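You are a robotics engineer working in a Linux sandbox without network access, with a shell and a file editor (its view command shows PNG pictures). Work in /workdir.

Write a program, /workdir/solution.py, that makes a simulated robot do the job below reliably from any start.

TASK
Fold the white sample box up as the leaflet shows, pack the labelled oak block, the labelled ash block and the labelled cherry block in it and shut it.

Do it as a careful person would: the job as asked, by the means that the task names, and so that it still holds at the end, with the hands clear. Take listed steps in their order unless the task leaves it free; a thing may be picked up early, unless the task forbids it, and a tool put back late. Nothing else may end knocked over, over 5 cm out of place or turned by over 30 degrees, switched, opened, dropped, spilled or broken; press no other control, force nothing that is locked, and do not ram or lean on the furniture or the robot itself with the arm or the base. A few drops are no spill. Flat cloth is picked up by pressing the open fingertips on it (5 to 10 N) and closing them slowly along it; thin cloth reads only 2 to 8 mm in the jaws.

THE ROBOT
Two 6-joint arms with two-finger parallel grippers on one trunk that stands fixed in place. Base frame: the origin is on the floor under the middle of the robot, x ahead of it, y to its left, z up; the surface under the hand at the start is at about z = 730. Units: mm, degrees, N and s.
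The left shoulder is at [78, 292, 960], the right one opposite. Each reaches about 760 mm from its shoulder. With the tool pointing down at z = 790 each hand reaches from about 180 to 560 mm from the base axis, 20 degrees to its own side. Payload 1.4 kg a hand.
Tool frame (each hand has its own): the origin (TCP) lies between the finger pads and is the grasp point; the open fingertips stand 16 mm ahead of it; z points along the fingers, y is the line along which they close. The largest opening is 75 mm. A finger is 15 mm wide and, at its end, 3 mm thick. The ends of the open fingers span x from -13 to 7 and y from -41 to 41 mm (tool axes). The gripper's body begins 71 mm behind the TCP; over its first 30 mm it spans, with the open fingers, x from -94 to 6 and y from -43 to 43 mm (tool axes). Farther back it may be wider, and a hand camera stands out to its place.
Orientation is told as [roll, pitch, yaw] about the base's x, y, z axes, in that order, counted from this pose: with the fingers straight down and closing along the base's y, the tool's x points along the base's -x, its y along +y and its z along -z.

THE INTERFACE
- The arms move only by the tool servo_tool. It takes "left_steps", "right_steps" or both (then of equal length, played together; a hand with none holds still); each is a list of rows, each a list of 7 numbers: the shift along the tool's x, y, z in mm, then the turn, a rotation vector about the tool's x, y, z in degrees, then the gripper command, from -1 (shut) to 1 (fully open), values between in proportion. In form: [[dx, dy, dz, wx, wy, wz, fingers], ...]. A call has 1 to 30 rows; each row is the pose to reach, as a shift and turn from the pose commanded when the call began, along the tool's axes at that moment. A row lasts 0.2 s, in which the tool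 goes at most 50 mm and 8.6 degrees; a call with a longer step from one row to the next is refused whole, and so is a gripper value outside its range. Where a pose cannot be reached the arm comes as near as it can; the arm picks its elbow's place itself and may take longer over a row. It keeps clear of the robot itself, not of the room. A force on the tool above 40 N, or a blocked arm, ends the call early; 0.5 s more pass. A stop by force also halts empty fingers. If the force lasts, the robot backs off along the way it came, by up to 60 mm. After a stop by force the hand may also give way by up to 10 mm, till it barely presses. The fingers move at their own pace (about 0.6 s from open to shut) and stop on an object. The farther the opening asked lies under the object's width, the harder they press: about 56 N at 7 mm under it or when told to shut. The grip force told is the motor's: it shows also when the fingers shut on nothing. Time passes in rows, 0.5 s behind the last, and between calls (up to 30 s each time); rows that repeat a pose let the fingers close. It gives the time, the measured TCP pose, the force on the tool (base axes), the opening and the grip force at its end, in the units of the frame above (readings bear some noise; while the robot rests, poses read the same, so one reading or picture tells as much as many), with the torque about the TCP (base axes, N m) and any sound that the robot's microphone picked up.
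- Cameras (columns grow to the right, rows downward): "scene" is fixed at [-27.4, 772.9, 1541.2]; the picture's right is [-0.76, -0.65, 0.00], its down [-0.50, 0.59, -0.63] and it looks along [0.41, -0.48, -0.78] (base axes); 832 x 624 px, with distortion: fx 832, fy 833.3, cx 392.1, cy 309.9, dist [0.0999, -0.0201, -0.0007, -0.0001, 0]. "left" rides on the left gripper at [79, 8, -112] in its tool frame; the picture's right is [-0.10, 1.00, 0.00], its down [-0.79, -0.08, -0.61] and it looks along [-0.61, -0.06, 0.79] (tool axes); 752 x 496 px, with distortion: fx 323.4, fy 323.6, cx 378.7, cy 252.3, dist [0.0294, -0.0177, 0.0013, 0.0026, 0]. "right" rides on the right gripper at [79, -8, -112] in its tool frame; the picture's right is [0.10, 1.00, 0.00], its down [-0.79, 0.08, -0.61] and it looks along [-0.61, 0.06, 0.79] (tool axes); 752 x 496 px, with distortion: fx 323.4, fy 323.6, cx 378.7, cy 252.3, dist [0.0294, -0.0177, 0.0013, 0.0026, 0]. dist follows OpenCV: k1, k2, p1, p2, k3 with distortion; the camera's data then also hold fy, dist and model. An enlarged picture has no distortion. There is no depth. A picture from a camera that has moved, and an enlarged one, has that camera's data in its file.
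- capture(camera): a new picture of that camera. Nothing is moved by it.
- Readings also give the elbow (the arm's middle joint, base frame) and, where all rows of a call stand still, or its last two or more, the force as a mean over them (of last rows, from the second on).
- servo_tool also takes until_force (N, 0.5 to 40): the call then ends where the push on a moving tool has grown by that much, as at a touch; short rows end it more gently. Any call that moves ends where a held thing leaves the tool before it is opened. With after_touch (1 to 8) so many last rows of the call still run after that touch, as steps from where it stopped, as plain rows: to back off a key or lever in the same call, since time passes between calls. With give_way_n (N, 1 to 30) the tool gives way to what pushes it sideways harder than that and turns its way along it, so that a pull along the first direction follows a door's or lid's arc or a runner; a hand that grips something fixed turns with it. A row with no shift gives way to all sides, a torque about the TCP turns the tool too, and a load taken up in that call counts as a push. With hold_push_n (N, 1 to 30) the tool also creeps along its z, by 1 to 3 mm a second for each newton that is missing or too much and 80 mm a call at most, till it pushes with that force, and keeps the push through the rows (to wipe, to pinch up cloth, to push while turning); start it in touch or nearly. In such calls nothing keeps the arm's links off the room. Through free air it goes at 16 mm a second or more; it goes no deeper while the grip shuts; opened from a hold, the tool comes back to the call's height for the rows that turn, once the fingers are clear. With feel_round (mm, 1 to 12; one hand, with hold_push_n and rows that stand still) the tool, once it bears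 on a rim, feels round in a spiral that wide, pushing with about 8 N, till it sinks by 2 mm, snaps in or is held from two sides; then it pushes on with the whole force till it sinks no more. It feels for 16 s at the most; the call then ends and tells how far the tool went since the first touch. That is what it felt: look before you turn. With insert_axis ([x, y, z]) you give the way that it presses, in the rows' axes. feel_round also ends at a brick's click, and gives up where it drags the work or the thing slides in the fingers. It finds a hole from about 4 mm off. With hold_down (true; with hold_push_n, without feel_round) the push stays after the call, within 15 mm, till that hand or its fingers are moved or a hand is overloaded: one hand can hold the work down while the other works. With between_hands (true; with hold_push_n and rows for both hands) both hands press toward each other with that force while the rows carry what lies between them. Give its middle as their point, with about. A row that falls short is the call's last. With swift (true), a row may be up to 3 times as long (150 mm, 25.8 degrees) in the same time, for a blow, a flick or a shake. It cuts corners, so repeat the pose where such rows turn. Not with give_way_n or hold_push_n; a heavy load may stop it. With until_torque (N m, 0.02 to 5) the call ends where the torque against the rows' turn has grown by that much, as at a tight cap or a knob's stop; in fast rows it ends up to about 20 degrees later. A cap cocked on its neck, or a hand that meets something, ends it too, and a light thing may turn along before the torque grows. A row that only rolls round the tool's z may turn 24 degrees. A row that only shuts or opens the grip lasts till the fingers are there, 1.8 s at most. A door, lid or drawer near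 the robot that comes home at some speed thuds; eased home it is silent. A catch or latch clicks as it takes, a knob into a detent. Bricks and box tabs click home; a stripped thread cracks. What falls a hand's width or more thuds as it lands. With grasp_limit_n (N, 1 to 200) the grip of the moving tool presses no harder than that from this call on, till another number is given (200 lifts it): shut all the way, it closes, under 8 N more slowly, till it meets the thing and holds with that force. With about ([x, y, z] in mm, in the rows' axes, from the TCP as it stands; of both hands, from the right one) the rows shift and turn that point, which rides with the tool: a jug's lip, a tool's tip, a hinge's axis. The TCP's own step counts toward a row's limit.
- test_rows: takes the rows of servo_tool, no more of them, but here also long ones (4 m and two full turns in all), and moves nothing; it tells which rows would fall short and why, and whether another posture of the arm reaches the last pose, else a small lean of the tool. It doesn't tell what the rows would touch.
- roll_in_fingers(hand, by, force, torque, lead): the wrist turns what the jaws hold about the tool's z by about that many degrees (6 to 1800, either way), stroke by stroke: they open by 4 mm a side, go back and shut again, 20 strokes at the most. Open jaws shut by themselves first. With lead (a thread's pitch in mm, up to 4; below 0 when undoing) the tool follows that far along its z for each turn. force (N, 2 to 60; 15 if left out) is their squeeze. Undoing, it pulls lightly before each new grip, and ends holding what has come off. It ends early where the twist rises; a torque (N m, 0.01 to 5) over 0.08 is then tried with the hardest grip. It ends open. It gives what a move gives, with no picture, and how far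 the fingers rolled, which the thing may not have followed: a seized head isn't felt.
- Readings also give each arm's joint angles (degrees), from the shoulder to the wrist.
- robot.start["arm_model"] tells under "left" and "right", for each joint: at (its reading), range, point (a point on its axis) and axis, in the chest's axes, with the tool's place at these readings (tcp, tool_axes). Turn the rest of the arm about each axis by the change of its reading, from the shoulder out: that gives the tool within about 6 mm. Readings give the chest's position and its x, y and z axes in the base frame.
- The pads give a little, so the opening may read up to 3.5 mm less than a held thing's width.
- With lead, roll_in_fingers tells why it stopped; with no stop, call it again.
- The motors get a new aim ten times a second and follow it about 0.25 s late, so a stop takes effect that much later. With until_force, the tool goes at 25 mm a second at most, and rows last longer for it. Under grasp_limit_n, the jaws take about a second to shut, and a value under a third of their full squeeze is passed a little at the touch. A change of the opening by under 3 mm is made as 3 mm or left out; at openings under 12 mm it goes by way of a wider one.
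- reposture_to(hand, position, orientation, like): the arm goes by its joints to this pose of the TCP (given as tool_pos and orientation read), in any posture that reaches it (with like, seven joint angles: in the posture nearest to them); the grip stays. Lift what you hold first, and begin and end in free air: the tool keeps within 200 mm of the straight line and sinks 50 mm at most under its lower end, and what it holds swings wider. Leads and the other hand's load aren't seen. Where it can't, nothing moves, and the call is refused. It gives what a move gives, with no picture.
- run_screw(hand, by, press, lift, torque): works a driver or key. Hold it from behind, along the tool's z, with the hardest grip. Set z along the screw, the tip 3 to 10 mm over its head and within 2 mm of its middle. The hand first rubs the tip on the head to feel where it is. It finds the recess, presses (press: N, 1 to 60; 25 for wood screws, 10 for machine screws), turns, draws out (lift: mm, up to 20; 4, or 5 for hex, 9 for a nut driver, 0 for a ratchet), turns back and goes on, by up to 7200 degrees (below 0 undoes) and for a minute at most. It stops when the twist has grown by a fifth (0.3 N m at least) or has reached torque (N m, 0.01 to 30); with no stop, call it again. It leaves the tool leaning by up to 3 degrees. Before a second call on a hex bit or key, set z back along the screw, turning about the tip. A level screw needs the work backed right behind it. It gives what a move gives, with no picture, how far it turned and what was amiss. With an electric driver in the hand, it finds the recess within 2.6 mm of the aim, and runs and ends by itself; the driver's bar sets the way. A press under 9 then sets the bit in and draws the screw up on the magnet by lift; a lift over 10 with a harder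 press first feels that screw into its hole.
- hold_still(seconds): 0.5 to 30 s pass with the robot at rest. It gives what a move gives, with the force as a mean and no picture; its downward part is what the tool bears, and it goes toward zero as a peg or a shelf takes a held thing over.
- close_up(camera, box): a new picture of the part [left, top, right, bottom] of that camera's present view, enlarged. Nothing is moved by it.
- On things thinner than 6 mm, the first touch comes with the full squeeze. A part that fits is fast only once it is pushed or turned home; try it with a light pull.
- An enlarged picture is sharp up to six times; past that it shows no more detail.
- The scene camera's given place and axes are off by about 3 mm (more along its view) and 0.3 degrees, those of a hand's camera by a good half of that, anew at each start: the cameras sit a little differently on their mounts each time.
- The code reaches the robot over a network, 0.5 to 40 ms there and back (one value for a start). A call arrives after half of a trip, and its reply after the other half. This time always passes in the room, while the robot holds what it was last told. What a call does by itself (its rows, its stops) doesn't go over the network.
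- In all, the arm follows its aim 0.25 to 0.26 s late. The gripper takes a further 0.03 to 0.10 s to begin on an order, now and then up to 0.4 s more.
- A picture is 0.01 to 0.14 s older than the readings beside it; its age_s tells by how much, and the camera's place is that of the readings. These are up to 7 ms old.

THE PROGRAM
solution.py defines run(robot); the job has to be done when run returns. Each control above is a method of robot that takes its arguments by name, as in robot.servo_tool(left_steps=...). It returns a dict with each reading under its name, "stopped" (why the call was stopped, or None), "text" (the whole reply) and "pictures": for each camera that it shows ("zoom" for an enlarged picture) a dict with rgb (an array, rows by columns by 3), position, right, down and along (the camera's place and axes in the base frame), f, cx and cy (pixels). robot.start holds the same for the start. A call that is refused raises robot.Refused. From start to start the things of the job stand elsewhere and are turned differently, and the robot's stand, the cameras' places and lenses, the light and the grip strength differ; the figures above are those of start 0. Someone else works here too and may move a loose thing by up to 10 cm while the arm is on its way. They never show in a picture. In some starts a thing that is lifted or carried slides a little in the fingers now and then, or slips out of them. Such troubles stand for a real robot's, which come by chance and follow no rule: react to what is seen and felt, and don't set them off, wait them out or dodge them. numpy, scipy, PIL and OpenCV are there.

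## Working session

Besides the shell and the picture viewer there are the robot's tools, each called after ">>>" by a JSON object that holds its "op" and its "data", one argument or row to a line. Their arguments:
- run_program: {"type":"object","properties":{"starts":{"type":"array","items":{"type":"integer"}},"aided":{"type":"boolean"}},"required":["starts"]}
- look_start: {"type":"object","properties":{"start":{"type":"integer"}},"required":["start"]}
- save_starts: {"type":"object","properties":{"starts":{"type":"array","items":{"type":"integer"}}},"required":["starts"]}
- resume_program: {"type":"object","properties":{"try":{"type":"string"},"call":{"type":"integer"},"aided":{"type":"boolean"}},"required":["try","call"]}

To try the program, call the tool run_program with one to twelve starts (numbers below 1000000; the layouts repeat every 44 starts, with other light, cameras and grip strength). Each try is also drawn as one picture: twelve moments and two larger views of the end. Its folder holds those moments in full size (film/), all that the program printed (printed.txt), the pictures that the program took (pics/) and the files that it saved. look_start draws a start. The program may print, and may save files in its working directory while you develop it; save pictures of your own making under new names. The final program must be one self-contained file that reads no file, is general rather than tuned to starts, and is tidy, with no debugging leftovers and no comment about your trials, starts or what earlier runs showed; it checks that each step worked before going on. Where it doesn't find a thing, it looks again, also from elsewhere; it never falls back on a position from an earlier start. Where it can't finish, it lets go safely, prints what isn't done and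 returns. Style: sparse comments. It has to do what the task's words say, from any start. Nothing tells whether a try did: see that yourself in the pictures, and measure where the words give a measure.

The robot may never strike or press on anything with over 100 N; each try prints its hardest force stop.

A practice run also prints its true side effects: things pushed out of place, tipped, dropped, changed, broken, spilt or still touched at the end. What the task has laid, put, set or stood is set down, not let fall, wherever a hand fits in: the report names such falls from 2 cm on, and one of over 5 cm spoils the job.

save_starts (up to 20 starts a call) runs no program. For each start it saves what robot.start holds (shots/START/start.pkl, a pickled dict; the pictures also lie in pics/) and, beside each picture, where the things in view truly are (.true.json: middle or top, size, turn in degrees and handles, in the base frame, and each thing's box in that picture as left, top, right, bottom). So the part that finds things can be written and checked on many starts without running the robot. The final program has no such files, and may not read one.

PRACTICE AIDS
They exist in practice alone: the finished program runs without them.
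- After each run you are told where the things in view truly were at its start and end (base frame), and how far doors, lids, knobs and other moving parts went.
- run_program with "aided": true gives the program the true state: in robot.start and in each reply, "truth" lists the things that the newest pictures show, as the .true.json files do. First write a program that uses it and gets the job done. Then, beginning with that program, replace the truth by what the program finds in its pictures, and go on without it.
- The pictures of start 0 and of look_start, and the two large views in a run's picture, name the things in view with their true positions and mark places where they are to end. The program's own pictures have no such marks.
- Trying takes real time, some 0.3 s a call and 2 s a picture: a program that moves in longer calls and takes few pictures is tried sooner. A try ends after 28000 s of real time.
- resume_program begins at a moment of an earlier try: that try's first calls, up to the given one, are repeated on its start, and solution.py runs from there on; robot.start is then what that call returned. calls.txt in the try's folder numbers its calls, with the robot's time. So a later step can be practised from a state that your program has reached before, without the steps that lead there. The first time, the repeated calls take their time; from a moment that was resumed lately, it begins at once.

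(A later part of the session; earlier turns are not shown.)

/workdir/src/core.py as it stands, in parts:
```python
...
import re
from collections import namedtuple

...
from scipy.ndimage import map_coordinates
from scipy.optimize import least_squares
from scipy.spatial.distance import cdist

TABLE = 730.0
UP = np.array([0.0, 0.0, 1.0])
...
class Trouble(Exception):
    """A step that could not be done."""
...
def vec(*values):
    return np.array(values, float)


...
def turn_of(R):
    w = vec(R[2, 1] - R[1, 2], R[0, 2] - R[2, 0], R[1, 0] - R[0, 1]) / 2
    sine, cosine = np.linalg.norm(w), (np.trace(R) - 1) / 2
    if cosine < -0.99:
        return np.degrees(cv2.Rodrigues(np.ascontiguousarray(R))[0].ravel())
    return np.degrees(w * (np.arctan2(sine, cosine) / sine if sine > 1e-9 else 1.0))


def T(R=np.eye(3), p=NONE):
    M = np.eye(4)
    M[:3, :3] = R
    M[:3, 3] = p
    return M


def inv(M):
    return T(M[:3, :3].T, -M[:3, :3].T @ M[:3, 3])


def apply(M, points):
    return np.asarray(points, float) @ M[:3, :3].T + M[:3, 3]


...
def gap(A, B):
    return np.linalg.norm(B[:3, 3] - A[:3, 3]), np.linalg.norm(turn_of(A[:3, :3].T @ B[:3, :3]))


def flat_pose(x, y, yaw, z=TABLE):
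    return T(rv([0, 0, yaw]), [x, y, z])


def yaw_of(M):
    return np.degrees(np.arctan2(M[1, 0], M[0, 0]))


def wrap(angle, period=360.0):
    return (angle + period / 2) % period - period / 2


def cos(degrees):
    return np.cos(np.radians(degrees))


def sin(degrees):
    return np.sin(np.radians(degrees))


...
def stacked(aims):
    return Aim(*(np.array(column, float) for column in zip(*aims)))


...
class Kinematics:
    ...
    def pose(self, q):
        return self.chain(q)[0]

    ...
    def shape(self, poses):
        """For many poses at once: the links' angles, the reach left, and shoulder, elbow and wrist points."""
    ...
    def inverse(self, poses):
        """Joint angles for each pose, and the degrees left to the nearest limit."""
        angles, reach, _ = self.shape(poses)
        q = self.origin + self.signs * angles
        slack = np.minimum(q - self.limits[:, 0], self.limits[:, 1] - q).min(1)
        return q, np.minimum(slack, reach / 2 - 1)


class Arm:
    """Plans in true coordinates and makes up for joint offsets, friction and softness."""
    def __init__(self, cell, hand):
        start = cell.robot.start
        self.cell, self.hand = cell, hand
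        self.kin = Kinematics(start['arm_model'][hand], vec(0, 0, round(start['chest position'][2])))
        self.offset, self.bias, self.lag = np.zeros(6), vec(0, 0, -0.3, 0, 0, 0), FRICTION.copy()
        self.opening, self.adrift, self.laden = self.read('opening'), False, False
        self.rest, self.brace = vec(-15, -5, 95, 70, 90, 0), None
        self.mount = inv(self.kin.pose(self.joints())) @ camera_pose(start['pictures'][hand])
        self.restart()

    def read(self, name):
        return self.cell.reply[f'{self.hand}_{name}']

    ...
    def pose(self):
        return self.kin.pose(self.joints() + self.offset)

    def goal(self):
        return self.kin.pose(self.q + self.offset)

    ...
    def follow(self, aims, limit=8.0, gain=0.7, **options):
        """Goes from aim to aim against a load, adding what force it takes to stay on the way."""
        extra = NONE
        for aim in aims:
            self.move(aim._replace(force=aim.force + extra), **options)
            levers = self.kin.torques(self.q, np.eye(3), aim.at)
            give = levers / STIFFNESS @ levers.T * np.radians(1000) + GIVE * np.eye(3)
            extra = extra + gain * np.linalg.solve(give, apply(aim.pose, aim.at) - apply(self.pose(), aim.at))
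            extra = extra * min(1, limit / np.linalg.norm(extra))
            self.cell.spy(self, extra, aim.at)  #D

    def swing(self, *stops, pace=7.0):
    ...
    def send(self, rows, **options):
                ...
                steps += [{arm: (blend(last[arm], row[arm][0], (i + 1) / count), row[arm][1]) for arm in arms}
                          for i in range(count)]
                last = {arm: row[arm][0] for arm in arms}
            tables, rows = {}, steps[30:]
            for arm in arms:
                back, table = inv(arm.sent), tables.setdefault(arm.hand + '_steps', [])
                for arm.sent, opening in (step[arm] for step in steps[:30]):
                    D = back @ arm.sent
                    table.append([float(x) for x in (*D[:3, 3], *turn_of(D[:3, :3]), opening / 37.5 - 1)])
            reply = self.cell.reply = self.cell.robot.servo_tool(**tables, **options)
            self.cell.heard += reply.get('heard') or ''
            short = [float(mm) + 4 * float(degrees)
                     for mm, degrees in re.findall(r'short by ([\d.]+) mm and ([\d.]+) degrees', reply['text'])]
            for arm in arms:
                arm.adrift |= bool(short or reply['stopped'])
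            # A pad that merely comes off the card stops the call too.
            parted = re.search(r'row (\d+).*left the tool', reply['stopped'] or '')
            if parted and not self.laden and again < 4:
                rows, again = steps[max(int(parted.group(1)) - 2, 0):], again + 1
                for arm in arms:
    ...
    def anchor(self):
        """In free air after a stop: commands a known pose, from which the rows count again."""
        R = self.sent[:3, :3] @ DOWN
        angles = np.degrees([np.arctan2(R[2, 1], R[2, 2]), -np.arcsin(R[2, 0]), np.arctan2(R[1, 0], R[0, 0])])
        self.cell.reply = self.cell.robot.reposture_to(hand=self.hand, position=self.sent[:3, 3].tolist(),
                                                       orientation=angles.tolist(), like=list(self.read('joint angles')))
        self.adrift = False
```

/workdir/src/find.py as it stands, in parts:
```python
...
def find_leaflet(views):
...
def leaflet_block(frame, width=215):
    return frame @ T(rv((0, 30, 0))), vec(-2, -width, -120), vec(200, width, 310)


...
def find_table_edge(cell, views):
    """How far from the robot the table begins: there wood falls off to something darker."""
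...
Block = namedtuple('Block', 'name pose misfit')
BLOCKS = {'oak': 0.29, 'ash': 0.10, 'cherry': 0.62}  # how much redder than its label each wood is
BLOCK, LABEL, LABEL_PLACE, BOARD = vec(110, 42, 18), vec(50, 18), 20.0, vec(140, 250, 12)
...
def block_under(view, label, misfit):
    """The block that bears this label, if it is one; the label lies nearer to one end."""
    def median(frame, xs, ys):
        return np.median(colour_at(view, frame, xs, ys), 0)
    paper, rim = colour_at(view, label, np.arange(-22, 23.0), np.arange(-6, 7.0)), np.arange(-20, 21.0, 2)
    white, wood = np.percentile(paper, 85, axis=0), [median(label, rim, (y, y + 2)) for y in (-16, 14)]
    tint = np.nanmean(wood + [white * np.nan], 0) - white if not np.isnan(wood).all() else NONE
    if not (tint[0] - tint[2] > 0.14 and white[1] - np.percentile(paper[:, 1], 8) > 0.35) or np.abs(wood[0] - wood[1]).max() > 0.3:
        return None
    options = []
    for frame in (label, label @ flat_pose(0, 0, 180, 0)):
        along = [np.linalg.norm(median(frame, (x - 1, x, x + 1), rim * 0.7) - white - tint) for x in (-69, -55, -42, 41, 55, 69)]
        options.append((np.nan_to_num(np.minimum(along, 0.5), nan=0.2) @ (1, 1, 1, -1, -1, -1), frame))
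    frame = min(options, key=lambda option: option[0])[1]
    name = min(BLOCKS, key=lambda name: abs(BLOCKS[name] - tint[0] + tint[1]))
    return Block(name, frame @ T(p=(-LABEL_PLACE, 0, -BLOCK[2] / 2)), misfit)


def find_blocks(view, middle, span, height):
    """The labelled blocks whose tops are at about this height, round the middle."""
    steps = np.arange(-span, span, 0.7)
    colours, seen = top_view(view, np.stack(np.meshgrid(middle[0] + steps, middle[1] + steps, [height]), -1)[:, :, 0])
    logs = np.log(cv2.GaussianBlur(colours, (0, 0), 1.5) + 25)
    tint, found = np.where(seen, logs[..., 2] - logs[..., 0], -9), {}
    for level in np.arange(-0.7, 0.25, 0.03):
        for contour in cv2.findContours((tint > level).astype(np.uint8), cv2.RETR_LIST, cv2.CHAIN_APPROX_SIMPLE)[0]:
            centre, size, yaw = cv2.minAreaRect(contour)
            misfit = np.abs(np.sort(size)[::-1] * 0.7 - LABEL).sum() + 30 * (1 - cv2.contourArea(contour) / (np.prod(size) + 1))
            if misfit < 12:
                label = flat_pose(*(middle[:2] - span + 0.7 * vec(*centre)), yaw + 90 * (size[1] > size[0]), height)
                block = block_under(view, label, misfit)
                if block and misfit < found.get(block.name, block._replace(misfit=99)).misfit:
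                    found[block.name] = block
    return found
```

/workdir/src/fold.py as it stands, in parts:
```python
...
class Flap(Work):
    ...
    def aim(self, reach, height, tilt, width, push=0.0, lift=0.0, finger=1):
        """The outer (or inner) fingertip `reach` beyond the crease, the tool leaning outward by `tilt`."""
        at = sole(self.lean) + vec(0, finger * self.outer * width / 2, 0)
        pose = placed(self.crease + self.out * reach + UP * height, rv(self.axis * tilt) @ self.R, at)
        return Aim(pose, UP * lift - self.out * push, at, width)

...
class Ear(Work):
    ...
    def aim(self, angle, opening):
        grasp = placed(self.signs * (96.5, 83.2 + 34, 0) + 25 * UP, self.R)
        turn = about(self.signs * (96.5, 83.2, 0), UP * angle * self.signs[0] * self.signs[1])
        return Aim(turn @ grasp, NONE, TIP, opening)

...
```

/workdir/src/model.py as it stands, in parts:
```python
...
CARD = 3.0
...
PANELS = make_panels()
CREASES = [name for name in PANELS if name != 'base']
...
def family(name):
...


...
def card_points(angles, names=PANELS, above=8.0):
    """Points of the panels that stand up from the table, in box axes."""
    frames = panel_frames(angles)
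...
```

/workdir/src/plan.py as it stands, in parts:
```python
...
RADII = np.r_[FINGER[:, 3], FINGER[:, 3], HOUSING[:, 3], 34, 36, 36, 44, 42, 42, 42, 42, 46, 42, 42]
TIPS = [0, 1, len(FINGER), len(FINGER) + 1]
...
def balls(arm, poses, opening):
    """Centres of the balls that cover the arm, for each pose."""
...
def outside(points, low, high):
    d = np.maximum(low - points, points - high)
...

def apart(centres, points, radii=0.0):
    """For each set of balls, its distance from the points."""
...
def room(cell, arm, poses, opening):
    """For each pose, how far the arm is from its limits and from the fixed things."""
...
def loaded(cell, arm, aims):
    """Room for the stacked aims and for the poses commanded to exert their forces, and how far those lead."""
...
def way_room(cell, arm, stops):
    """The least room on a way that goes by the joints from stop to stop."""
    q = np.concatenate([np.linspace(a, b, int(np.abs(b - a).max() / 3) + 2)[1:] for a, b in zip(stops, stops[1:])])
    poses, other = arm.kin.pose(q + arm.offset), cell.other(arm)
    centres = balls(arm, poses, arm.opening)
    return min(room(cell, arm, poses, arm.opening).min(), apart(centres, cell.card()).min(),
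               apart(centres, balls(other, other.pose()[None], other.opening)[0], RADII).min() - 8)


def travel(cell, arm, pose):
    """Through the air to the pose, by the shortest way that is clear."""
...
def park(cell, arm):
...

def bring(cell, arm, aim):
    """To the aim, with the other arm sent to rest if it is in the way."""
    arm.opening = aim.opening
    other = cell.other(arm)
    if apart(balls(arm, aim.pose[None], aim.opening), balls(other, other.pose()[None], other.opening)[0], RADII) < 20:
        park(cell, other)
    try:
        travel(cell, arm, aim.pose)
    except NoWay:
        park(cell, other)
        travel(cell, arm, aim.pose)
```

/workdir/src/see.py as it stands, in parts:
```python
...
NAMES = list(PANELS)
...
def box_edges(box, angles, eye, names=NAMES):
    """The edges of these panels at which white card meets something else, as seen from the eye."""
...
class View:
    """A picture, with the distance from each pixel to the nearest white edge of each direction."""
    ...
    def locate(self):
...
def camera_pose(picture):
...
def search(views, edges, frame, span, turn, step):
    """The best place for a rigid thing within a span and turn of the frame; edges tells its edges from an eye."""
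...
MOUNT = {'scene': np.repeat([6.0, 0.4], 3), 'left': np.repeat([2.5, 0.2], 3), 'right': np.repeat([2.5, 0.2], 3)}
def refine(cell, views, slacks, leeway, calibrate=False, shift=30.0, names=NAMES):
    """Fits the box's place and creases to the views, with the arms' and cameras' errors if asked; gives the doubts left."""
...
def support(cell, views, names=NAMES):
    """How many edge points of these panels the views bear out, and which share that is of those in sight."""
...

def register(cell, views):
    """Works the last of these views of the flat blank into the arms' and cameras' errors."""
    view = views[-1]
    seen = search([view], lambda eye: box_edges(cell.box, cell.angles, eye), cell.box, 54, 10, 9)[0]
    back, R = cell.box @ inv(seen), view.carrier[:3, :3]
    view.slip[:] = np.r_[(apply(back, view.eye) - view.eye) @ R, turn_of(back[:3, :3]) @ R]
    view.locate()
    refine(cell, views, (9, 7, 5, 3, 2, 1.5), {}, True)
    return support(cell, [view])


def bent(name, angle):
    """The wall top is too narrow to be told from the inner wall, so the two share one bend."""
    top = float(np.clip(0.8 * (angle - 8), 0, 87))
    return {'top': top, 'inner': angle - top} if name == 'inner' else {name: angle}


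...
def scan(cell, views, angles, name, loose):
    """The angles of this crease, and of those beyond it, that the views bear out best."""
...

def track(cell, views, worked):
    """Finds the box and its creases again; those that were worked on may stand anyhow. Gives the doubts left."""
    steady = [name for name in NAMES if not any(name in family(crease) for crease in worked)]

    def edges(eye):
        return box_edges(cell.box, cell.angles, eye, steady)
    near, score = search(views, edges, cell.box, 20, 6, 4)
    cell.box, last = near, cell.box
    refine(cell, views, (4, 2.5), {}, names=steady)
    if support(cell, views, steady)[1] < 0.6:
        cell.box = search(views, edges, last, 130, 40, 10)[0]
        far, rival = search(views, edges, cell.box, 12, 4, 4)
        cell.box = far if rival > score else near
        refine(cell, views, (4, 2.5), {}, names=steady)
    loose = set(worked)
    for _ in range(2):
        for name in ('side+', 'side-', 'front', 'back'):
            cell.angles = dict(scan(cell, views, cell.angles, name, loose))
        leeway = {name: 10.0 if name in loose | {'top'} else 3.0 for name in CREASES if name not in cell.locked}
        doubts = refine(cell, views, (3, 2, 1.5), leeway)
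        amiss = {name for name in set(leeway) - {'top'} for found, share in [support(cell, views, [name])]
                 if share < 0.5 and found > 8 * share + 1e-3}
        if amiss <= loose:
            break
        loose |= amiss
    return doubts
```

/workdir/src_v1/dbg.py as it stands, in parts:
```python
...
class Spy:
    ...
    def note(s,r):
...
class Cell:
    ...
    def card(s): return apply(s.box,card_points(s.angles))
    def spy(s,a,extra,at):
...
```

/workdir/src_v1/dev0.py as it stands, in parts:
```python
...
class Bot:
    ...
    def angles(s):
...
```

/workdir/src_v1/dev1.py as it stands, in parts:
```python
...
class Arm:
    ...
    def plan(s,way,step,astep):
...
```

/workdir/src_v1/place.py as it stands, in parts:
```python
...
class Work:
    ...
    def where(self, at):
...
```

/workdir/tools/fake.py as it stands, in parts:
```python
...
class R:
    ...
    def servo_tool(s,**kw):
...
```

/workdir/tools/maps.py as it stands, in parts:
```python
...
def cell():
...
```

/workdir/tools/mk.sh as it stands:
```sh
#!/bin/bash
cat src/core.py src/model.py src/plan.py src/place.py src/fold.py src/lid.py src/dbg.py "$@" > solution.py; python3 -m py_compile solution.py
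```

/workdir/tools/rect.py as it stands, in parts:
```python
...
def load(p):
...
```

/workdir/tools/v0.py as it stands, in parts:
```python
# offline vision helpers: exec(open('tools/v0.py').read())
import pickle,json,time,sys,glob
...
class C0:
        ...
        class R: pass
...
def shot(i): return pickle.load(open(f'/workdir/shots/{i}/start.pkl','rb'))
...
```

```bash
cd /workdir && for r in 038 039 042 051 057; do echo "== $r"; sed -n '/^RESUME=(/,$p' runs/${r}_start0/solution.py | tail -22; done; echo; tail -25 runs/059_start1/solution.py; cat runs/059_start1/printed.txt; cat runs/039_start0/printed.txt | tail -30
```

```text
== 038
RESUME=('030_start0',97)
def main(c):
    for n in ('side-','side+'): fold_flap(c,n,178)
== 039
RESUME=('038_start0',146)
def main(c):
    for t in (5,15,30,30): fold_flap(c,'side-',138,t)
== 042
RESUME=('041_start0',290)
def main(c):
    for name in ('back ear-','front ear-'): fold_ear(c,name)
    square_sides(c)
    raise_front(c)
    roll_front(c)
    for a in c.arms.values(): park(c,a)
    look(c,((0,-30,20),170))
== 051
RESUME=('042_start0',356)
def main(c):
    raise_front(c)
    roll_front(c)
    for a in c.arms.values(): park(c,a)
    look(c,((0,-30,20),170))
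== 057
RESUME=('051_start0',386)
def main(c):
    c.spy=lambda *a:None
    roll_front(c)
    fold_flap(c,'wing+',160,4)
    fold_flap(c,'wing-',160,4)
    fold_flap(c,'tuck',172,4)
    for a in c.arms.values(): park(c,a)
    look(c,((0,100,20),240))

def run(robot):
    for i in range(5):
        robot.servo_tool(left_steps=[[0,0,-k*(-1)**i,0,0,0,1] for k in range(30)])
    robot.hold_still(seconds=20)
score 9 Hook right [-96.5 -60.    0. ] 8 [0.  1.  0.2] hold [ 0. 45.  3.] [ 0.  0. -1.] -18.0
157  -fe=-2 -side=136 -be=-2 +side=88 +be=-40 +fe=-40 ([341.0, 203.0, 731.0], 33.0, 0)
   over [-23.1  20.3] [ 3.5 -1.2 -0.5]
159  -fe=-3 -side=136 -be=-3 +side=88 +be=-40 +fe=-40 ([341.0, 203.0, 731.0], 33.0, 0)
162  -fe=-1 -side=79 +side=88 +be=-40 -be=-1 +fe=-40 ([341.0, 203.0, 732.0], 33.0, 0)
score 10 Hook right [-96.5 -60.    0. ] 8 [0.  1.  0.2] hold [25. 45.  3.] [ 0.  0. -1.] -18.0
170  -fe=-3 -side=136 +side=88 +be=-40 -be=-3 +fe=-40 ([341.0, 203.0, 731.0], 33.0, 0)
   over [-21.9  19.9] [ 4.1 -1.  -1.8]
172  -fe=-5 -side=137 +side=88 +be=-40 -be=-5 +fe=-40 ([341.0, 203.0, 731.0], 33.0, 0)
175  +side=88 -fe=-1 -side=80 +be=-40 -be=-1 +fe=-40 ([341.0, 203.0, 732.0], 33.0, 0)
score 10 Hook right [-96.5 -60.    0. ] 8 [0.  1.  0.2] hold [25. 45.  3.] [ 0.  0. -1.] -18.0
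184  -fe=-3 -side=136 +side=88 +be=-40 -be=-3 +fe=-40 ([341.0, 203.0, 731.0], 33.0, 0)
   over [-22.1  19.6] [ 4.3 -0.4 -2.9]
186  -fe=-5 -side=137 +side=88 +be=-40 -be=-5 +fe=-40 ([341.0, 204.0, 731.0], 33.0, 0)
189  +side=88 -fe=-1 -side=81 +be=-40 -be=-1 +fe=-40 ([341.0, 204.0, 732.0], 33.0, 0)
score 9 Hook right [-96.5 -60.    0. ] 8 [0.  1.  0.2] hold [25. 45.  3.] [ 0.  0. -1.] -18.0
197  -fe=-3 -side=136 +side=88 +be=-40 -be=-3 +fe=-40 ([341.0, 204.0, 731.0], 33.0, 0)
   over [-22.3  19.9] [ 4.5 -0.1 -3.4]
199  -fe=-6 -side=137 +side=88 +be=-40 -be=-6 +fe=-40 ([341.0, 204.0, 731.0], 33.0, 0)
202  +side=88 -fe=-1 -side=81 +be=-40 -be=-1 +fe=-40 ([341.0, 204.0, 732.0], 33.0, 0)
```

```bash
cd /workdir && cat runs/051_start0/printed.txt | tail -40; echo ======; cat runs/057_start0/printed.txt | head -40; echo =====; cat runs/068_start0/printed.txt | tail -50; echo ====; cat runs/069_start0/printed.txt runs/070_start0/printed.txt
```

```text
score 16 Raise right [  0.  -86.5   0. ] 14 [1.  0.  0.2] -10 hold [ 0. 65.  3.] [ 0.  0. -1.] -14.0
   touch -2.0
   edge [96.   0.5]
   up [65.9 67.3]
368  front=29 inner=18 -be=80 -fe=78 -side=81 +be=87 +fe=86 +side=90 wall top=12 (353, 253, 731, -9, 0)
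   grasp [30.  34.7] 2.5 55.5
371  front=46 inner=5 
   bent [30.6 35.6] 2.4 56.3
373  front=49 -side=79 wall top=36 
377  front=24 wall top=17 (353, 253, 732, -9, 0)
   searched 18 21 (array([330., 200.]), -18)
   carry left 2.4 23.5
386  front=20 (324, 205, 732, -18, 0)
score 18 Roll right [  0.  -86.5   0. ] 0 [-1.  0.  0.] 0 hold [ 0. 65.  3.] [ 0.3 -0.5 -0.8] -18.0
399 follow [-0.7 -0.4 -2.1] r at [   2.5 -117.1   70.1] err [2.5 4.6 1.4] F [0.9 7.  0.8] g 14.2 0.0
400  front=52 inner=14 wall top=30 (325, 205, 731, -18, 0)
403 follow [-1.2 -0.7 -0.4] r at [  1.3 -67.2  74.6] err [ 1.3  0.5 -3.3] F [ 2.3 16.1 -0.6] g 28.9 0.0
404  front=90 inner=12 -fe=94 -side=77 +fe=90 wall top=27 
407 follow [-1.3  0.3 -0.8] r at [ -0.6 -50.3  54.8] err [-0.6 -3.4  0.6] F [-0.7  4.2 -6.7] g 55.7 0.0
408  inner=20 -fe=102 -side=83 +fe=94 wall top=61 
411 follow [-1.1  0.1  1.4] r at [ -0.5 -51.2  29.7] err [-0.5  0.5 -1.7] F [-1.1  0.1 -7.2] g 50.8 0.1
412  inner=22 -fe=92 -side=90 +fe=92 wall top=98 
413 rolled r at [ -0.1 -51.9  24.5] err [-0.1  4.3 -1.2] F [-2.1 -8.4 -5.1] g 46.7 0.3
414  inner=30 
   hard [-19.   11.3] 19.8 28.9
416  inner=76 -fe=90 +fe=90 wall top=86 
418  front=87 inner=59 wall top=82 
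421  front=52 inner=39 -fe=80 -side=81 +fe=88 wall top=54 (325, 205, 732, -18, 0)
  !! 424 None {'2.32 times; it has an f, cx and cy of its own': ''}
424   
======
score 15 Roll right [ 15.  -86.5   0. ] 0 [-1.  0.  0.] 0 hold [ 0. 65.  3.] [ 0.1 -0.6 -0.8] -18.0
408 rolled r at [ 16.2 -51.   29.2] err [1.2 5.2 3.4] F [ -4.1 -13.1  -4.2] g 46.6 0.0
409  front=91 inner=24 -be=80 -fe=92 -side=90 +be=87 +fe=92 +side=90 wall top=98 (324, 205, 731, -18, 0)
  !! 410 stopped in row 5 (right hand): the held thing left the tool; the commanded pose is now the measured one {}
   hard [-16.7  22.7] 16.7 48.2
   hard [-16.5  22.7] 16.4 46.3
   hard [-14.5  21.1] 14.6 36.1
   hard [-9.3 24.2] 8.5 50.8
  !! 417 None {'heard': 'click, click'}
   down [-7.3 15.4] 9.4 11.3
422  front=90 inner=99 -fe=90 +fe=90 wall top=80 (325, 206, 732, -18, 0)
   searched 76 3 (array([390., 100.]), 0)
   carry left 2.5 22.8
435  +side=92 (381, 104, 732, 0, 0)
   searched 88 3 (array([390., 100.]), 0)
   carry left 2.5 23.2
445  -side=92 (398, 97, 732, 0, 0)
   searched 85 6 False
score 3 Pinch left [ 92.2 260.    0. ] 0 [-0. -1.  0.] 0
   touch -1.8
   level -0.9 [41.7 -2.5] [-32.1   1.7]
   shut 63.2 10.9 [39.8 -2.4] [-23.3   0.1]
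   top 59.2 9.8 [36.  13.8]
454  +wing=23 
456  +wing=6 
score 3 Hook left [ 92.2 260.    0. ] 8 [-0.  -1.   0.2] -10 hold [-35. 160.   3.] [ 0.5  0.5 -0.7] -12.0
   touch -1.6
469  +wing=14 (410, 106, 732, 7, 0)
   over [17.1  5.5] [-7.6 -1.6 -4.6]
471   
474   (411, 106, 732, 7, 0)
score 8 Hook left [ 92.2 260.    0. ] 8 [-0.  -1.   0.2] -10 hold [-35. 160.   3.] [ 0.6  0.3 -0.7] -12.0
486  +wing=103 (415, 109, 732, 9, 0)
   over [-9.6 10.2] [-4.3 -0.2 -8.4]
488  +wing=89 
491  +wing=58 (417, 111, 732, 11, 0)
   searched 100 3 (array([390., 100.]), 0)
   carry left 2.5 23.2
502   (398, 98, 732, 0, 0)
score 3 Hook left [ 92.2 260.    0. ] 8 [-0.  -1.   0.2] -10 hold [-35. 160.   3.] [ 0.5  0.5 -0.7] -12.0
=====
   shut 64.6 4.7
   68 t20 w53 a 61.7 w 48.7 5.1 in [-28.4  -1.5] [376.0, 173.0]
582  +wing=32 (375, 173, 731, 1, 0)
score 27 Curl left [ 92.2 230.    0. ] 0 [-0. -1.  0.] 0
   touch -1.4
   shut 61.4 5.2
   79 t20 w46 a 76.0 w 42.0 3.5 in [-29.4  -0.5] [375.0, 172.0]
  !! 591 stopped in row 4 (left hand): the force on the tool passed its limit at 40 N (the readings are from after the stop); the commanded pose is now the measured one {}
the left arm was stopped
594  +wing=38 (369, 170, 732, 5, 0)
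score 28 Curl left [ 92.2 230.    0. ] 0 [-0. -1.  0.] 0
   touch -1.8
   shut 62.2 5.9
   98 t20 w37 a 117.7 w 28.9 4.9 in [-35.6  -0.1] [369.0, 170.0]
  !! 605 stopped in row 12 (left hand): the held thing left the tool; the commanded pose is now the measured one {}
   closing a 103.8 w 3.5 4.3 in [-13.4   2.5] [362.0, 168.0]
   shut a 106.1 w 2.3 33.5 in [-13.1   2.6] [362.0, 168.0]
611  +wing=62 (362, 168, 732, 6, 0)
score 28 Curl left [  0.  297.2   0. ] 0 [-1.  0.  0.] 0
   touch 0.2
   shut 69.5 5.5
   24 t10 w68 a 20.5 w 66.6 8.6 in [-27.3  -0.2] [362.0, 170.0]
623  lid flap=6 (362, 170, 732, 6, 0)
score 28 Curl left [  0.  297.2   0. ] 0 [-1.  0.  0.] 0
   touch -0.0
   shut 68.4 4.1
   49 t21 w62 a 13.6 w 0.0 21.0 in [-17.8   0.8] [363.0, 171.0]
634  lid flap=14 (363, 165, 732, 6, 0)
score 28 Curl left [  0.  297.2   0. ] 0 [-1.  0.  0.] 0
   touch 0.1
   shut 71.5 4.0
   61 t21 w61 a 50.9 w 54.8 7.1 in [-25.3  -0.1] [364.0, 163.0]
645  lid flap=25 (364, 163, 731, 6, 0)
score 28 Curl left [  0.  297.2   0. ] 0 [-1.  0.  0.] 0
   touch 0.0
   shut 67.2 7.7
   72 t20 w53 a 68.4 w 51.4 5.8 in [-27.2  -0.1] [364.0, 164.0]
656  lid flap=36 (364, 162, 732, 6, 0)
score 28 Curl left [  0.  297.2   0. ] 0 [-1.  0.  0.] 0
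   touch -0.2
   shut 67.8 5.1
   99 t20 w40 a 127.5 w 30.5 4.1 in [-35.2  -0.4] [364.0, 165.0]
   closing a 107.0 w 3.5 1.3 in [-8.2  1.8] [365.0, 155.0]
   shut a 108.5 w 2.3 34.1 in [-7.8  2.1] [365.0, 155.0]
671  lid flap=76 (364, 155, 732, 5, 0)
score 25 Hook left [-25.  297.2   0. ] 22 [-1.  0.  0.] 0 hold [-25. -45.   3.] [ 0.   0.3 -1. ] -18.0
683  inner=99 lid flap=172 +fe=90 (364, 155, 731, 5, 0)
   over [-26.9   3.8] [ -0.6  -1.3 -14.1]
685   
688  lid flap=99 
====
   carry left 2.4 29.1
699  front=90 inner=99 -be=80 -side=89 +be=86 +wing=62 +side=92 wall top=80 (349, 128, 732, -15, 0)
pack 20 [ 0.1  0.4 -0.9] [-0.2 -0.9 -0.4]
  held 41.0 27.0
pack 21 [ 0.1  0.4 -0.9] [-0.2 -0.9 -0.4]
  held 41.0 27.1
pack 22 [ 0.1  0.4 -0.9] [-0.2 -0.9 -0.4]
  held 41.0 26.0
743  -wing=59 (349, 128, 731, -15, 0)
score 16 Lift left   [1. 0. 0.]  hold [  0.  -83.2  42. ] [ 0.3 -0.  -1. ] -5.0
1 10
   wing 2.3
752  back=65 -be=88 lid=18 lid flap=99 +be=89 +wing=79 (350, 125, 734, -16, 2)
757  back=25 lid=11 +be=88 +wing=62 (349, 125, 731, -16, 0)
25 -36 45
score 8 Push left   [1. 0. 0.] -36 hold [ 55.  -83.2  42. ] [ 0.  0. -1.] -5.0
  !! 767 None {'2.28 times; it has an f, cx and cy of its own': ''}
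767 124 front=90 inner=101 -fe=90 -wing=59 -side=89 lid=32 lid flap=99 +fe=90 +wing=62 +side=92 wall top=80 (350, 125, 731, -16, 0)
     A [-51. 117.   0.] [ 2.3 -3.1 -2.8] B [ 49.  83. 166.] [-0.5  0.4 -6.9] 
  !! 771 None {'2.28 times; it has an f, cx and cy of its own': ''}
771 free inner=100 -be=90 (350, 124, 732, -16, 0)
     A [-51. 117.   0.] [ 2.3 -3.1 -2.8] B [ 50. 164. 215.] [-0.   0.2 -0.4] 
  !! 776 None {'2.28 times; it has an f, cx and cy of its own': ''}
776 beside back=90 +be=90 (349, 124, 731, -16, 0)
     A [-52. 117.   1.] [ 2.  -2.4 -2.2] B [118. 101.  28.] [-0.2  1.5 -1.7] 
  !! 778 None {'2.28 times; it has an f, cx and cy of its own': ''}
778 squeezed -wing=111 +wing=108 (348, 123, 731, -16, 0)
     A [-13. 114.  -0.] [ 8.9 -2.3 -2.8] B [ 80. 103.  26.] [-7.3  2.1 -3.3] 
  !! 780 None {'2.28 times; it has an f, cx and cy of its own': ''}
780 138 lid=46 (349, 123, 731, -16, 0)
     A [-13. 114.  -1.] [ 9.3 -2.8 -4.1] B [ 81. 105.  27.] [-7.1  1.6 -0.7] 
  !! 782 None {'2.28 times; it has an f, cx and cy of its own': ''}
782 154 lid=65 (350, 125, 731, -16, 0)
     A [-13. 112.  -2.] [ 7.7 -2.8 -3.5] B [ 81. 103.  30.] [-7.3  2.1 -0.8] 
  !! 784 None {'2.28 times; it has an f, cx and cy of its own': ''}
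784 loose -wing=87 lid=63 +wing=89 (345, 126, 731, -16, 0)
     A [-40. 114.  -2.] [-2.7  4.   2.5] B [117. 100.  25.] [-0.7  0.  -0.2] 
  !! 788 None {'2.28 times; it has an f, cx and cy of its own': ''}
788 pressed lid=92 (348, 123, 731, -15, 0)
     A [-43. 112.   1.] [ -0.2   0.4 -12. ] B [135. 191. -49.] [-1.  -0.9 -0.1] 
  !! 790 None {'2.28 times; it has an f, cx and cy of its own': ''}
790 off  
     A [-40. 111. -73.] [-0.2 -0.4 -0.2] B [135. 191. -49.] [-1.  -0.9 -0.1] 
  !! 792 None {'2.28 times; it has an f, cx and cy of its own': ''}
792 later  
     A [-40. 111. -73.] [-0.2 -0.4 -0.2] B [135. 191. -49.] [-1.  -0.9 -0.1] 
```

```bash
cd /workdir && cat > /tmp/t9.py <<'E'
exec(open('tools/v0.py').read())
L=pickle.load(open('layouts.pkl','rb')); R={}
src=open('src/find.py').read().replace("name = min(BLOCKS, key=lambda name: abs(BLOCKS[name] - tint[0] + tint[1]))","name = min(LL, key=lambda n: gap(LL[n],frame)[0]); TT.append((name,tint,misfit))")
exec(src)
for i in range(0,44,2):
    st=shot(i); c=C0(st); LL=L[i]['blocks']; TT=[]
    v=View(c,'right',st['pictures']['right']); F=find_blocks(v,vec(450,-180),300,760)
    for n in F:
        t=min([x for x in TT if x[0]==n],key=lambda x:x[2])[1]; R.setdefault(n,[]).append(t)
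np.set_printoptions(precision=2)
for n,t in R.items():
    t=np.array(t); print(n,len(t)); print(' R',np.sort(t[:,0])[[0,-1]],' G',np.sort(t[:,1])[[0,-1]],' R-G',np.sort(t[:,0]-t[:,1])[[0,-1]],' G-B',np.sort(t[:,1]-t[:,2])[[0,-1]],'ratio',np.sort((t[:,0]-t[:,1])/(t[:,0]-t[:,2]))[[0,-1]])
for i in (5,14,16,17,26,34,40,41,0,1): print(i,{n:(int(p[0,3]),int(p[1,3]),int(yaw_of(p))) for n,p in L[i]['blocks'].items()})
E
python3 /tmp/t9.py
```

```text
oak 17
 R [-0.33 -0.17]  G [-0.57 -0.35]  R-G [0.18 0.24]  G-B [0.23 0.34] ratio [0.38 0.45]
ash 14
 R [-0.3  -0.04]  G [-0.57 -0.11]  R-G [0.07 0.27]  G-B [0.17 0.23] ratio [0.23 0.55]
cherry 13
 R [-0.33 -0.09]  G [-0.75 -0.19]  R-G [0.1  0.42]  G-B [0.19 0.36] ratio [0.35 0.59]
5 {'oak': (519, -283, -100), 'ash': (597, -298, -100), 'cherry': (676, -312, -100)}
14 {'oak': (567, -89, 105), 'ash': (490, -110, 105), 'cherry': (413, -131, 105)}
16 {'oak': (493, -286, -83), 'ash': (572, -276, -83), 'cherry': (652, -266, -83)}
17 {'oak': (742, -149, 66), 'ash': (669, -116, 66), 'cherry': (596, -84, 66)}
26 {'oak': (675, -79, 159), 'ash': (647, -154, 159), 'cherry': (619, -228, 159)}
34 {'oak': (445, -156, -92), 'ash': (525, -159, -92), 'cherry': (605, -161, -92)}
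40 {'oak': (601, -213, -24), 'ash': (634, -140, -24), 'cherry': (667, -67, -24)}
41 {'oak': (520, -187, -61), 'ash': (590, -148, -61), 'cherry': (660, -110, -61)}
0 {'oak': (517, -143, 71), 'ash': (441, -117, 71), 'cherry': (366, -90, 71)}
1 {'oak': (484, -327, 38), 'ash': (434, -264, 38), 'cherry': (385, -201, 38)}
```

```bash
cd /workdir && cp -r src src_v2 && python3 - <<'E'
import re
def sub(f,a,b):
    s=open(f).read(); assert s.count(a)==1,(f,a,s.count(a)); open(f,'w').write(s.replace(a,b))
# find.py
sub('src/find.py',"BLOCKS = {'oak': 0.29, 'ash': 0.10, 'cherry': 0.62}","BLOCKS = {'oak': 0.21, 'ash': 0.09, 'cherry': 0.38}")
sub('src/find.py',"    tint, found = np.where(seen, logs[..., 2] - logs[..., 0], -9), {}","    tint, found = np.where(seen, logs[..., 2] - logs[..., 0], -9), []")
sub('src/find.py',"""                block = block_under(view, label, misfit)
                if block and misfit < found.get(block.name, block._replace(misfit=99)).misfit:
                    found[block.name] = block
    return found
""","""                found.append(block_under(view, label, misfit))
    return distinct(filter(None, found))


def distinct(blocks):
    kept = []
    for block in sorted(blocks, key=lambda block: block.misfit):
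        labels = [apply(other.pose, (LABEL_PLACE, 0, 0)) for other in kept]
        if all(np.linalg.norm(apply(block.pose, (LABEL_PLACE, 0, 0)) - label) > 30 for label in labels):
            kept.append(block)
    return kept
""")
# see.py
s=open('src/see.py').read()
i=s.index('def track(')
s=s[:i]+'''def locate(cell, views, names=NAMES):
    """Finds the box by these panels: near its last place or, if the views don't bear that out, farther off."""
    def edges(eye):
        return box_edges(cell.box, cell.angles, eye, names)
    last = cell.box
    near, score = cell.box, _ = search(views, edges, last, 20, 6, 4)
    refine(cell, views, (4, 2.5), {}, names=names)
    if support(cell, views, names)[1] < 0.72:
        far, rival = search(views, edges, search(views, edges, last, 130, 40, 10)[0], 12, 4, 4)
        cell.box = far if rival > score else near
        refine(cell, views, (4, 2.5), {}, names=names)


def track(cell, views, worked):
    """Finds the box and its creases again; those that were worked on may stand anyhow. Gives the doubts left."""
    locate(cell, views, [name for name in NAMES if not any(name in family(crease) for crease in worked)])
    loose = set(worked)
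    for _ in range(2):
        for name in ('side+', 'side-', 'front', 'back'):
            cell.angles = dict(scan(cell, views, cell.angles, name, loose))
        leeway = {name: 10.0 if name in loose | {'top'} else 3.0 for name in CREASES if name not in cell.locked}
        doubts = refine(cell, views, (3, 2, 1.5), leeway)
        amiss = {name for name in set(leeway) - {'top'} for found, share in [support(cell, views, [name])]
                 if share < 0.5 and found > 8 * share + 1e-3}
        if amiss <= loose:
            break
        loose |= amiss
    return doubts
'''
open('src/see.py','w').write(s)
# plan.py: the fingertips keep off the table on the way
sub('src/plan.py',"""    return min(room(cell, arm, poses, arm.opening).min(), apart(centres, cell.card()).min(),
""","""    return min(room(cell, arm, poses, arm.opening).min(), apart(centres, cell.card()).min(), centres[:, TIPS, 2].min() - TABLE - 12,
""")
sub('src/plan.py','''def bring(cell, arm, aim):
    """To the aim, with the other arm sent to rest if it is in the way."""
    arm.opening = aim.opening
    other = cell.other(arm)
    if apart(balls(arm, aim.pose[None], aim.opening), balls(other, other.pose()[None], other.opening)[0], RADII) < 20:
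        park(cell, other)
''','''def bring(cell, arm, aim, *later):
    """To the aim, with the other arm sent to rest if it is in the way there or at the later aims."""
    arm.opening = aim.opening
    other, aims = cell.other(arm), stacked([aim, *later])
    centres = np.r_[balls(arm, aims.pose, aims.opening), loaded(cell, arm, aims)[1]]
    if apart(centres, balls(other, other.pose()[None], other.opening)[0], RADII).min() < 30:
        park(cell, other)
''')
# core.py
sub('src/core.py',"""            reply = self.cell.reply = self.cell.robot.servo_tool(**tables, **options)
            self.cell.heard += reply.get('heard') or ''
""","""            reply = self.cell.order('servo_tool', **tables, **options)
""")
sub('src/core.py',"""        self.cell.reply = self.cell.robot.reposture_to(hand=self.hand, position=self.sent[:3, 3].tolist(),
                                                       orientation=angles.tolist(), like=list(self.read('joint angles')))
        self.adrift = False""","""        self.adrift = False
        self.cell.order('reposture_to', hand=self.hand, position=self.sent[:3, 3].tolist(), orientation=angles.tolist(),
                        like=list(self.read('joint angles')))""")
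sub('src/core.py',"""            self.cell.spy(self, extra, aim.at)  #D\n""","")
sub('src/core.py',"from scipy.optimize import least_squares\nfrom scipy.spatial.distance import cdist\n","from scipy.spatial.distance import cdist\nfrom scipy.spatial.transform import Rotation\n")
E
grep -n "least_squares" src/{core,model,plan,see,find,place,fold,lid}.py; python3 - <<'E'
import pickle
s=pickle.load(open('/workdir/shots/0/start.pkl','rb')); print(s.keys()); print({k:v for k,v in s['pictures']['scene'].items() if k!='rgb'})
L=pickle.load(open('/workdir/runs/070_start0/log.pkl','rb')); print([ (d['kind'],list(d.keys())) for d in L[-3:-1]])
E
head -3 runs/070_start0/calls.txt; tail -3 runs/070_start0/calls.txt
```

```text
dict_keys(['stopped', 'text', 'time', 'left_tool_pos', 'left_orientation', 'left_force', 'left_ft_torque', 'left_opening', 'left_grasp_force', 'left_joint angles', 'left_elbow', 'right_tool_pos', 'right_orientation', 'right_force', 'right_ft_torque', 'right_opening', 'right_grasp_force', 'right_joint angles', 'right_elbow', 'chest position', 'chest axes', 'pictures', 'arm_model'])
{'position': array([ -27.4,  772.9, 1541.2]), 'right': array([-0.7599, -0.6501,  0.    ]), 'down': array([-0.5048,  0.5901, -0.6301]), 'along': array([ 0.4096, -0.4788, -0.7765]), 'f': 832.0, 'cx': 392.1, 'cy': 309.9, 'fy': 833.3, 'dist': array([ 0.0999, -0.0201, -0.0007, -0.0001,  0.    ]), 'model': 'radial', 'age_s': 0.104}
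[('close_up scene', ['stopped', '2.28 times; it has an f, cx and cy of its own', 'truth', 'kind', 'arms', 'box', 'angles']), ('hold_still ', ['stopped', 'time', 'left_tool_pos', 'left_orientation', 'left_force', 'left_mean force', 'left_ft_torque', 'left_opening', 'left_grasp_force', 'left_joint angles', 'left_elbow', 'right_tool_pos', 'right_orientation', 'right_force', 'right_mean force', 'right_ft_torque', 'right_opening', 'right_grasp_force', 'right_joint angles', 'right_elbow', 'chest position', 'chest axes', 'stops so far', 'truth', 'kind', 'arms', 'box', 'angles'])]
1 10.0 s servo_tool
2 13.3 s servo_tool
3 14.8 s servo_tool
790 1537.2 s close_up
791 1567.7 s hold_still
792 1567.7 s close_up
```

```bash
cd /workdir && cat > src/cell.py <<'E'

# ---------------------------------------------------------------- looking

class Cell:
    """The robot, and what is known of the things before it."""

    def __init__(self, robot):
        self.robot, self.reply, self.heard = robot, robot.start, ''
        self.box, self.angles, self.locked = flat_pose(400, 170, 0), dict.fromkeys(CREASES, 0.0), set()
        self.mount_errors = {name: np.zeros(6) for name in MOUNT}
        self.obstacles, self.table_edge = {}, 0.0
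        self.chosen, self.failures = None, Counter()
        self.arms = {hand: Arm(self, hand) for hand in ('left', 'right')}

    def other(self, arm):
        return self.arms['left' if arm.hand == 'right' else 'right']

    def card(self, names=PANELS, above=8.0):
        return apply(self.box, card_points(self.angles, names, above))

    def order(self, control, **arguments):
        self.reply = getattr(self.robot, control)(**arguments)
        self.heard += self.reply.get('heard') or ''
        return self.reply

    def wait(self, seconds=0.5):
        self.order('hold_still', seconds=seconds)

    def look(self, name):
        return View(self, name, self.robot.capture(camera=name)['pictures'][name])

    def zoom(self):
        scene = self.robot.start['pictures']['scene']
        local = apply(inv(camera_pose(scene)), self.card(above=-9)[:-1])
        pixels = local[:, :2] / local[:, 2:] * scene['f'] + (scene['cx'], scene['cy'])
        part = np.clip([pixels.min(0) - 45, pixels.max(0) + 45], 0, scene['rgb'].shape[1::-1]).astype(int)
        return View(self, 'scene', self.robot.close_up(camera='scene', box=part.ravel().tolist())['pictures']['zoom'])


def in_sight(cameras, points):
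    """For each place of a hand's camera, the share of the points that the gripper leaves in its picture."""
    local = (points - cameras[:, None, :3, 3]) @ cameras[:, :3, :3]
    x, y = np.moveaxis(local[..., :2] / np.maximum(local[..., 2:], 1), -1, 0)
    return ((np.abs(x) < 1.08) & (y > -0.73) & (y < 0.9 * np.maximum(0, np.abs(x) - 0.35) - 0.2)).mean(1)


def lookouts(arm, middle, distances, slants, count=4000):
    """Places of the arm's camera that have the middle in the upper half of the picture."""
    low, high = (-180, slants[0], -180, -28, distances[0]), (180, slants[1], 180, -20, distances[1])
    draws = np.random.default_rng(len(arm.cell.failures)).uniform(low, high, (count, 5))
    rays = Rotation.from_euler('ZYZ', draws[:, :3] + (0, 180, 0), degrees=True)
    cameras = np.tile(np.eye(4), (count, 1, 1))
    cameras[:, :3, :3] = (rays * Rotation.from_euler('X', draws[:, 3:4], degrees=True)).as_matrix()
    cameras[:, :3, 3] = middle - draws[:, 4:] * rays.apply(UP)
    return cameras


def go_look(cell, arm, points, earlier=(), distances=(270, 400), slants=(15, 50), focus=None):
    """Takes the arm's camera to where it sees these points, in a posture unlike those of earlier views."""
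    focus, other, now = points if focus is None else focus, cell.other(arm), arm.goal() @ arm.mount
    middle = (points.min(0) + points.max(0) + 2 * focus.mean(0)) / 4
    cameras = np.r_[[now], lookouts(arm, middle, distances, slants)]
    q, slack = arm.kin.inverse(cameras @ inv(arm.mount))
    rays = cameras[:, :3, 3] - middle
    distance = np.linalg.norm(rays, axis=1)
    merit = 20 * in_sight(cameras, points) + 20 * in_sight(cameras, focus) - np.abs(q - arm.q).max(1) / 25 - distance / 50
    merit += np.minimum(rays[:, 1] * (1 if arm.hand == 'left' else -1), 60) / 25
    merit[0] += 3 if distances[0] < distance[0] < distances[1] + 30 and rays[0, 2] > distance[0] * cos(slants[1] + 3) else -99
    if len(earlier):
        merit += np.minimum(cdist(q, np.array(earlier)).min(1), 80) / 4
    best = np.argsort(-merit)
    best = best[slack[best] > 6][:300]
    poses = cameras[best] @ inv(arm.mount)
    centres = balls(arm, poses, 75.0)
    margin = np.min([room(cell, arm, poses, 75.0) + 10, apart(centres, cell.card()), centres[:, TIPS, 2].min(1) - TABLE - 55,
                     apart(centres, balls(other, other.goal()[None], other.opening)[0], RADII) - 10], 0)
    for i in best[margin > 25][:4]:
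        try:
            if i:
                travel(cell, arm, cameras[i] @ inv(arm.mount))
            return
        except NoWay:
            pass


def check(cell, *worked):
    """Looks at the box with all cameras, and again from elsewhere while they leave doubt."""
    box, angles, views = cell.box, dict(cell.angles), []
    shown = {name for crease in worked for name in family(crease)}
    for again in range(4):
        points = cell.card(above=-9)[:-1:6]
        for arm in cell.arms.values():
            go_look(cell, arm, points, [view.q for view in views if view.arm is arm], focus=cell.card(shown or PANELS, -9)[:-1:3])
        cell.wait()
        views = views[-3:] + [cell.look('left'), cell.look('right'), cell.zoom() if again < 2 else cell.look('scene')]
        doubts = track(cell, views, worked)
        found, share = support(cell, views)
        report(cell, views, worked, doubts)  #D
        if found < 60 or share < 0.6:
            cell.box, cell.angles = box, dict(angles)
        elif again or share > 0.7 and all(doubts[name] < 3 or name == 'inner' for name in worked):
            return
    raise Trouble('the box is not to be seen')


def glance(cell, arm):
    """Just before a hand touches the box: whether it is still there, and just where as seen from this hand."""
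    cell.wait()
    last, views = cell.box, [cell.look(arm.hand), cell.look('scene')]
    locate(cell, views)
    if np.any(np.greater(gap(last, cell.box), (7, 2.5))):
        raise Trouble('the box has moved')
    cell.box = last
    refine(cell, views[:1], (3, 2, 1.5), {name: 2.0 for name in CREASES if cell.angles[name] > 3}, shift=2.0)
    glanced(cell, views, last)  #D


def calibrate(cell):
    """Finds the flat blank, and learns from views of it how the arms' readings and the cameras' places are off."""
    views = [cell.look('scene')]
    cell.box = search(views, lambda eye: box_edges(flat_pose(400, 170, 0), cell.angles, eye), flat_pose(400, 170, 0), 220, 60, 12)[0]
    refine(cell, views, (12, 8, 5, 3, 2), {}, True)
    sights, points = [cell.look(hand) for hand in cell.arms], cell.card(above=-9)[:-1:6]
    for view in sights:
        register(cell, views, view)
    sights = [views[0], *sights]
    frame, score = find_leaflet(sights)
    cell.obstacles['leaflet'] = leaflet_block(T(p=(-25, 0, 0)) @ frame, 240) if score > 20 else leaflet_block(flat_pose(530, 0, 0), 900)
    postures = {arm: [arm.q] for arm in cell.arms.values()}
    for _ in range(7):
        for arm, earlier in postures.items():
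            go_look(cell, arm, points, earlier, (200, 330), (10, 55))
            earlier.append(arm.q)
        cell.wait()
        for hand in cell.arms:
            register(cell, views, cell.look(hand))
    for view in sights:
        view.locate()
    frame, score = find_leaflet(sights)
    if score > 20:
        cell.obstacles['leaflet'] = leaflet_block(frame)
    calibrated(cell, views, frame, score)  #D
    enough = all(sum(view.arm is arm for view in views) >= 4 for arm in postures)
    return sights + views[-6:] if enough and support(cell, [cell.look('scene')])[1] > 0.72 else None


def scout(cell, arm, spot, earlier=(), radius=130):
    """The blocks that this hand's camera sees from above the spot."""
    ring = np.arange(0, 360, 20)
    go_look(cell, arm, spot + radius * np.c_[cos(ring), sin(ring), 0 * ring], earlier, (280, 420), (0, 28 + 6 * len(earlier)))
    cell.wait()
    return blocks_in(cell, cell.look(arm.hand), spot, radius + 110)


def blocks_in(cell, view, spot, span):
    board, *corners = cell.obstacles['board']
    blocks = []
    for block in find_blocks(view, spot, span, TABLE + BOARD[2] + BLOCK[2]):
        ray = apply(block.pose, (LABEL_PLACE, 0, BLOCK[2] / 2)) - view.eye
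        drop = 0 if outside(apply(inv(board), block.pose[:3, 3]), *corners) < 0 else BOARD[2] - CARD / 2
        blocks.append(block._replace(pose=T(p=-drop * ray / ray[2]) @ block.pose))
    spotted(cell, view, blocks)  #D
    return blocks


def find_board(cell, views):
    """The board lies under the row of blocks."""
    arm, earlier = cell.arms['right'], []
    blocks = max((blocks_in(cell, view, vec(450, -180, TABLE), 320) for view in views), key=len)
    for place in [(450, -200), (300, -280), (600, -200), (450, -380), (450, -50), (450, -200)]:
        spot = np.mean([block.pose[:3, 3] for block in blocks], 0) if blocks else vec(*place, TABLE + 30)
        blocks = scout(cell, arm, spot, earlier)
        earlier.append(arm.q)
        if len(blocks) >= 3:
            break
    if not blocks:
        raise Trouble('the blocks are not to be seen')
    middle = np.median([block.pose[:3, 3] for block in blocks], 0)
    yaw = np.median([wrap(yaw_of(inv(blocks[0].pose) @ block.pose), 180) for block in blocks]) + yaw_of(blocks[0].pose)
    return flat_pose(*middle[:2], yaw), -BOARD / 2 * (1, 1, 2), vec(*BOARD[:2] / 2, BOARD[2] + BLOCK[2])


def survey(cell):
    # Till the board is found, it may lie anywhere.
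    cell.obstacles['board'] = flat_pose(0, 0, 0), vec(-2000, -2000, -99), vec(2000, 2000, 35)
    for _ in range(3):
        views = calibrate(cell)
        if views:
            break
        for arm in cell.arms.values():
            arm.offset[:] = 0
            park(cell, arm)
        cell.wait()
    else:
        raise Trouble('the blank is not to be seen')
    cell.obstacles['board'] = find_board(cell, views[:3])
    cell.table_edge = find_table_edge(cell, views)
    note('board', cell.obstacles['board'][0][:2, 3], round(yaw_of(cell.obstacles['board'][0])), 'edge', cell.table_edge)  #D
    check(cell)
E
python3 - <<'E'
def sub(f,a,b):
    s=open(f).read(); assert s.count(a)==1,(f,a,s.count(a)); open(f,'w').write(s.replace(a,b))
s=open('src/see.py').read()
i,j=s.index('def register('),s.index('def bent(')
s=s[:i]+'''def register(cell, views, view):
    """Adds a view of the flat blank to those from which the arms' and cameras' errors are learnt."""
    view.locate()
    seen, score = search([view], lambda eye: box_edges(cell.box, cell.angles, eye), cell.box, 54, 10, 9)
    if score < 15:
        return
    back, R = cell.box @ inv(seen), view.carrier[:3, :3]
    view.slip[:] = np.r_[(apply(back, view.eye) - view.eye) @ R, turn_of(back[:3, :3]) @ R]
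    view.locate()
    views.append(view)
    refine(cell, views, (9, 7, 5, 3, 2, 1.5), {}, True)
    if support(cell, [view])[1] < 0.6:
        views.pop().slip[:] = 0
        refine(cell, views, (7, 5, 3, 2, 1.5), {}, True)


'''+s[j:]
open('src/see.py','w').write(s)
sub('src/core.py','from collections import namedtuple','from collections import Counter, namedtuple')
sub('src/core.py',"""        self.adrift = False
        self.cell.order('reposture_to', hand=self.hand, position=self.sent[:3, 3].tolist(), orientation=angles.tolist(),
                        like=list(self.read('joint angles')))""","""        with suppress(self.cell.robot.Refused):
            self.cell.order('reposture_to', hand=self.hand, position=self.sent[:3, 3].tolist(), orientation=angles.tolist(),
                            like=list(self.read('joint angles')))
            self.adrift = False""")
sub('src/core.py','from collections import Counter, namedtuple\n','from collections import Counter, namedtuple\nfrom contextlib import suppress\n')
sub('src/core.py',"opening / 37.5 - 1)])","np.clip(opening / 37.5 - 1, -1, 1))])")
sub('src/cell.py',"""        try:
            if i:
                travel(cell, arm, cameras[i] @ inv(arm.mount))
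            return
        except NoWay:
            pass
""","""        with suppress(NoWay):
            return travel(cell, arm, cameras[i] @ inv(arm.mount)) if i else None
""")
E
```

```text
(no output)
```

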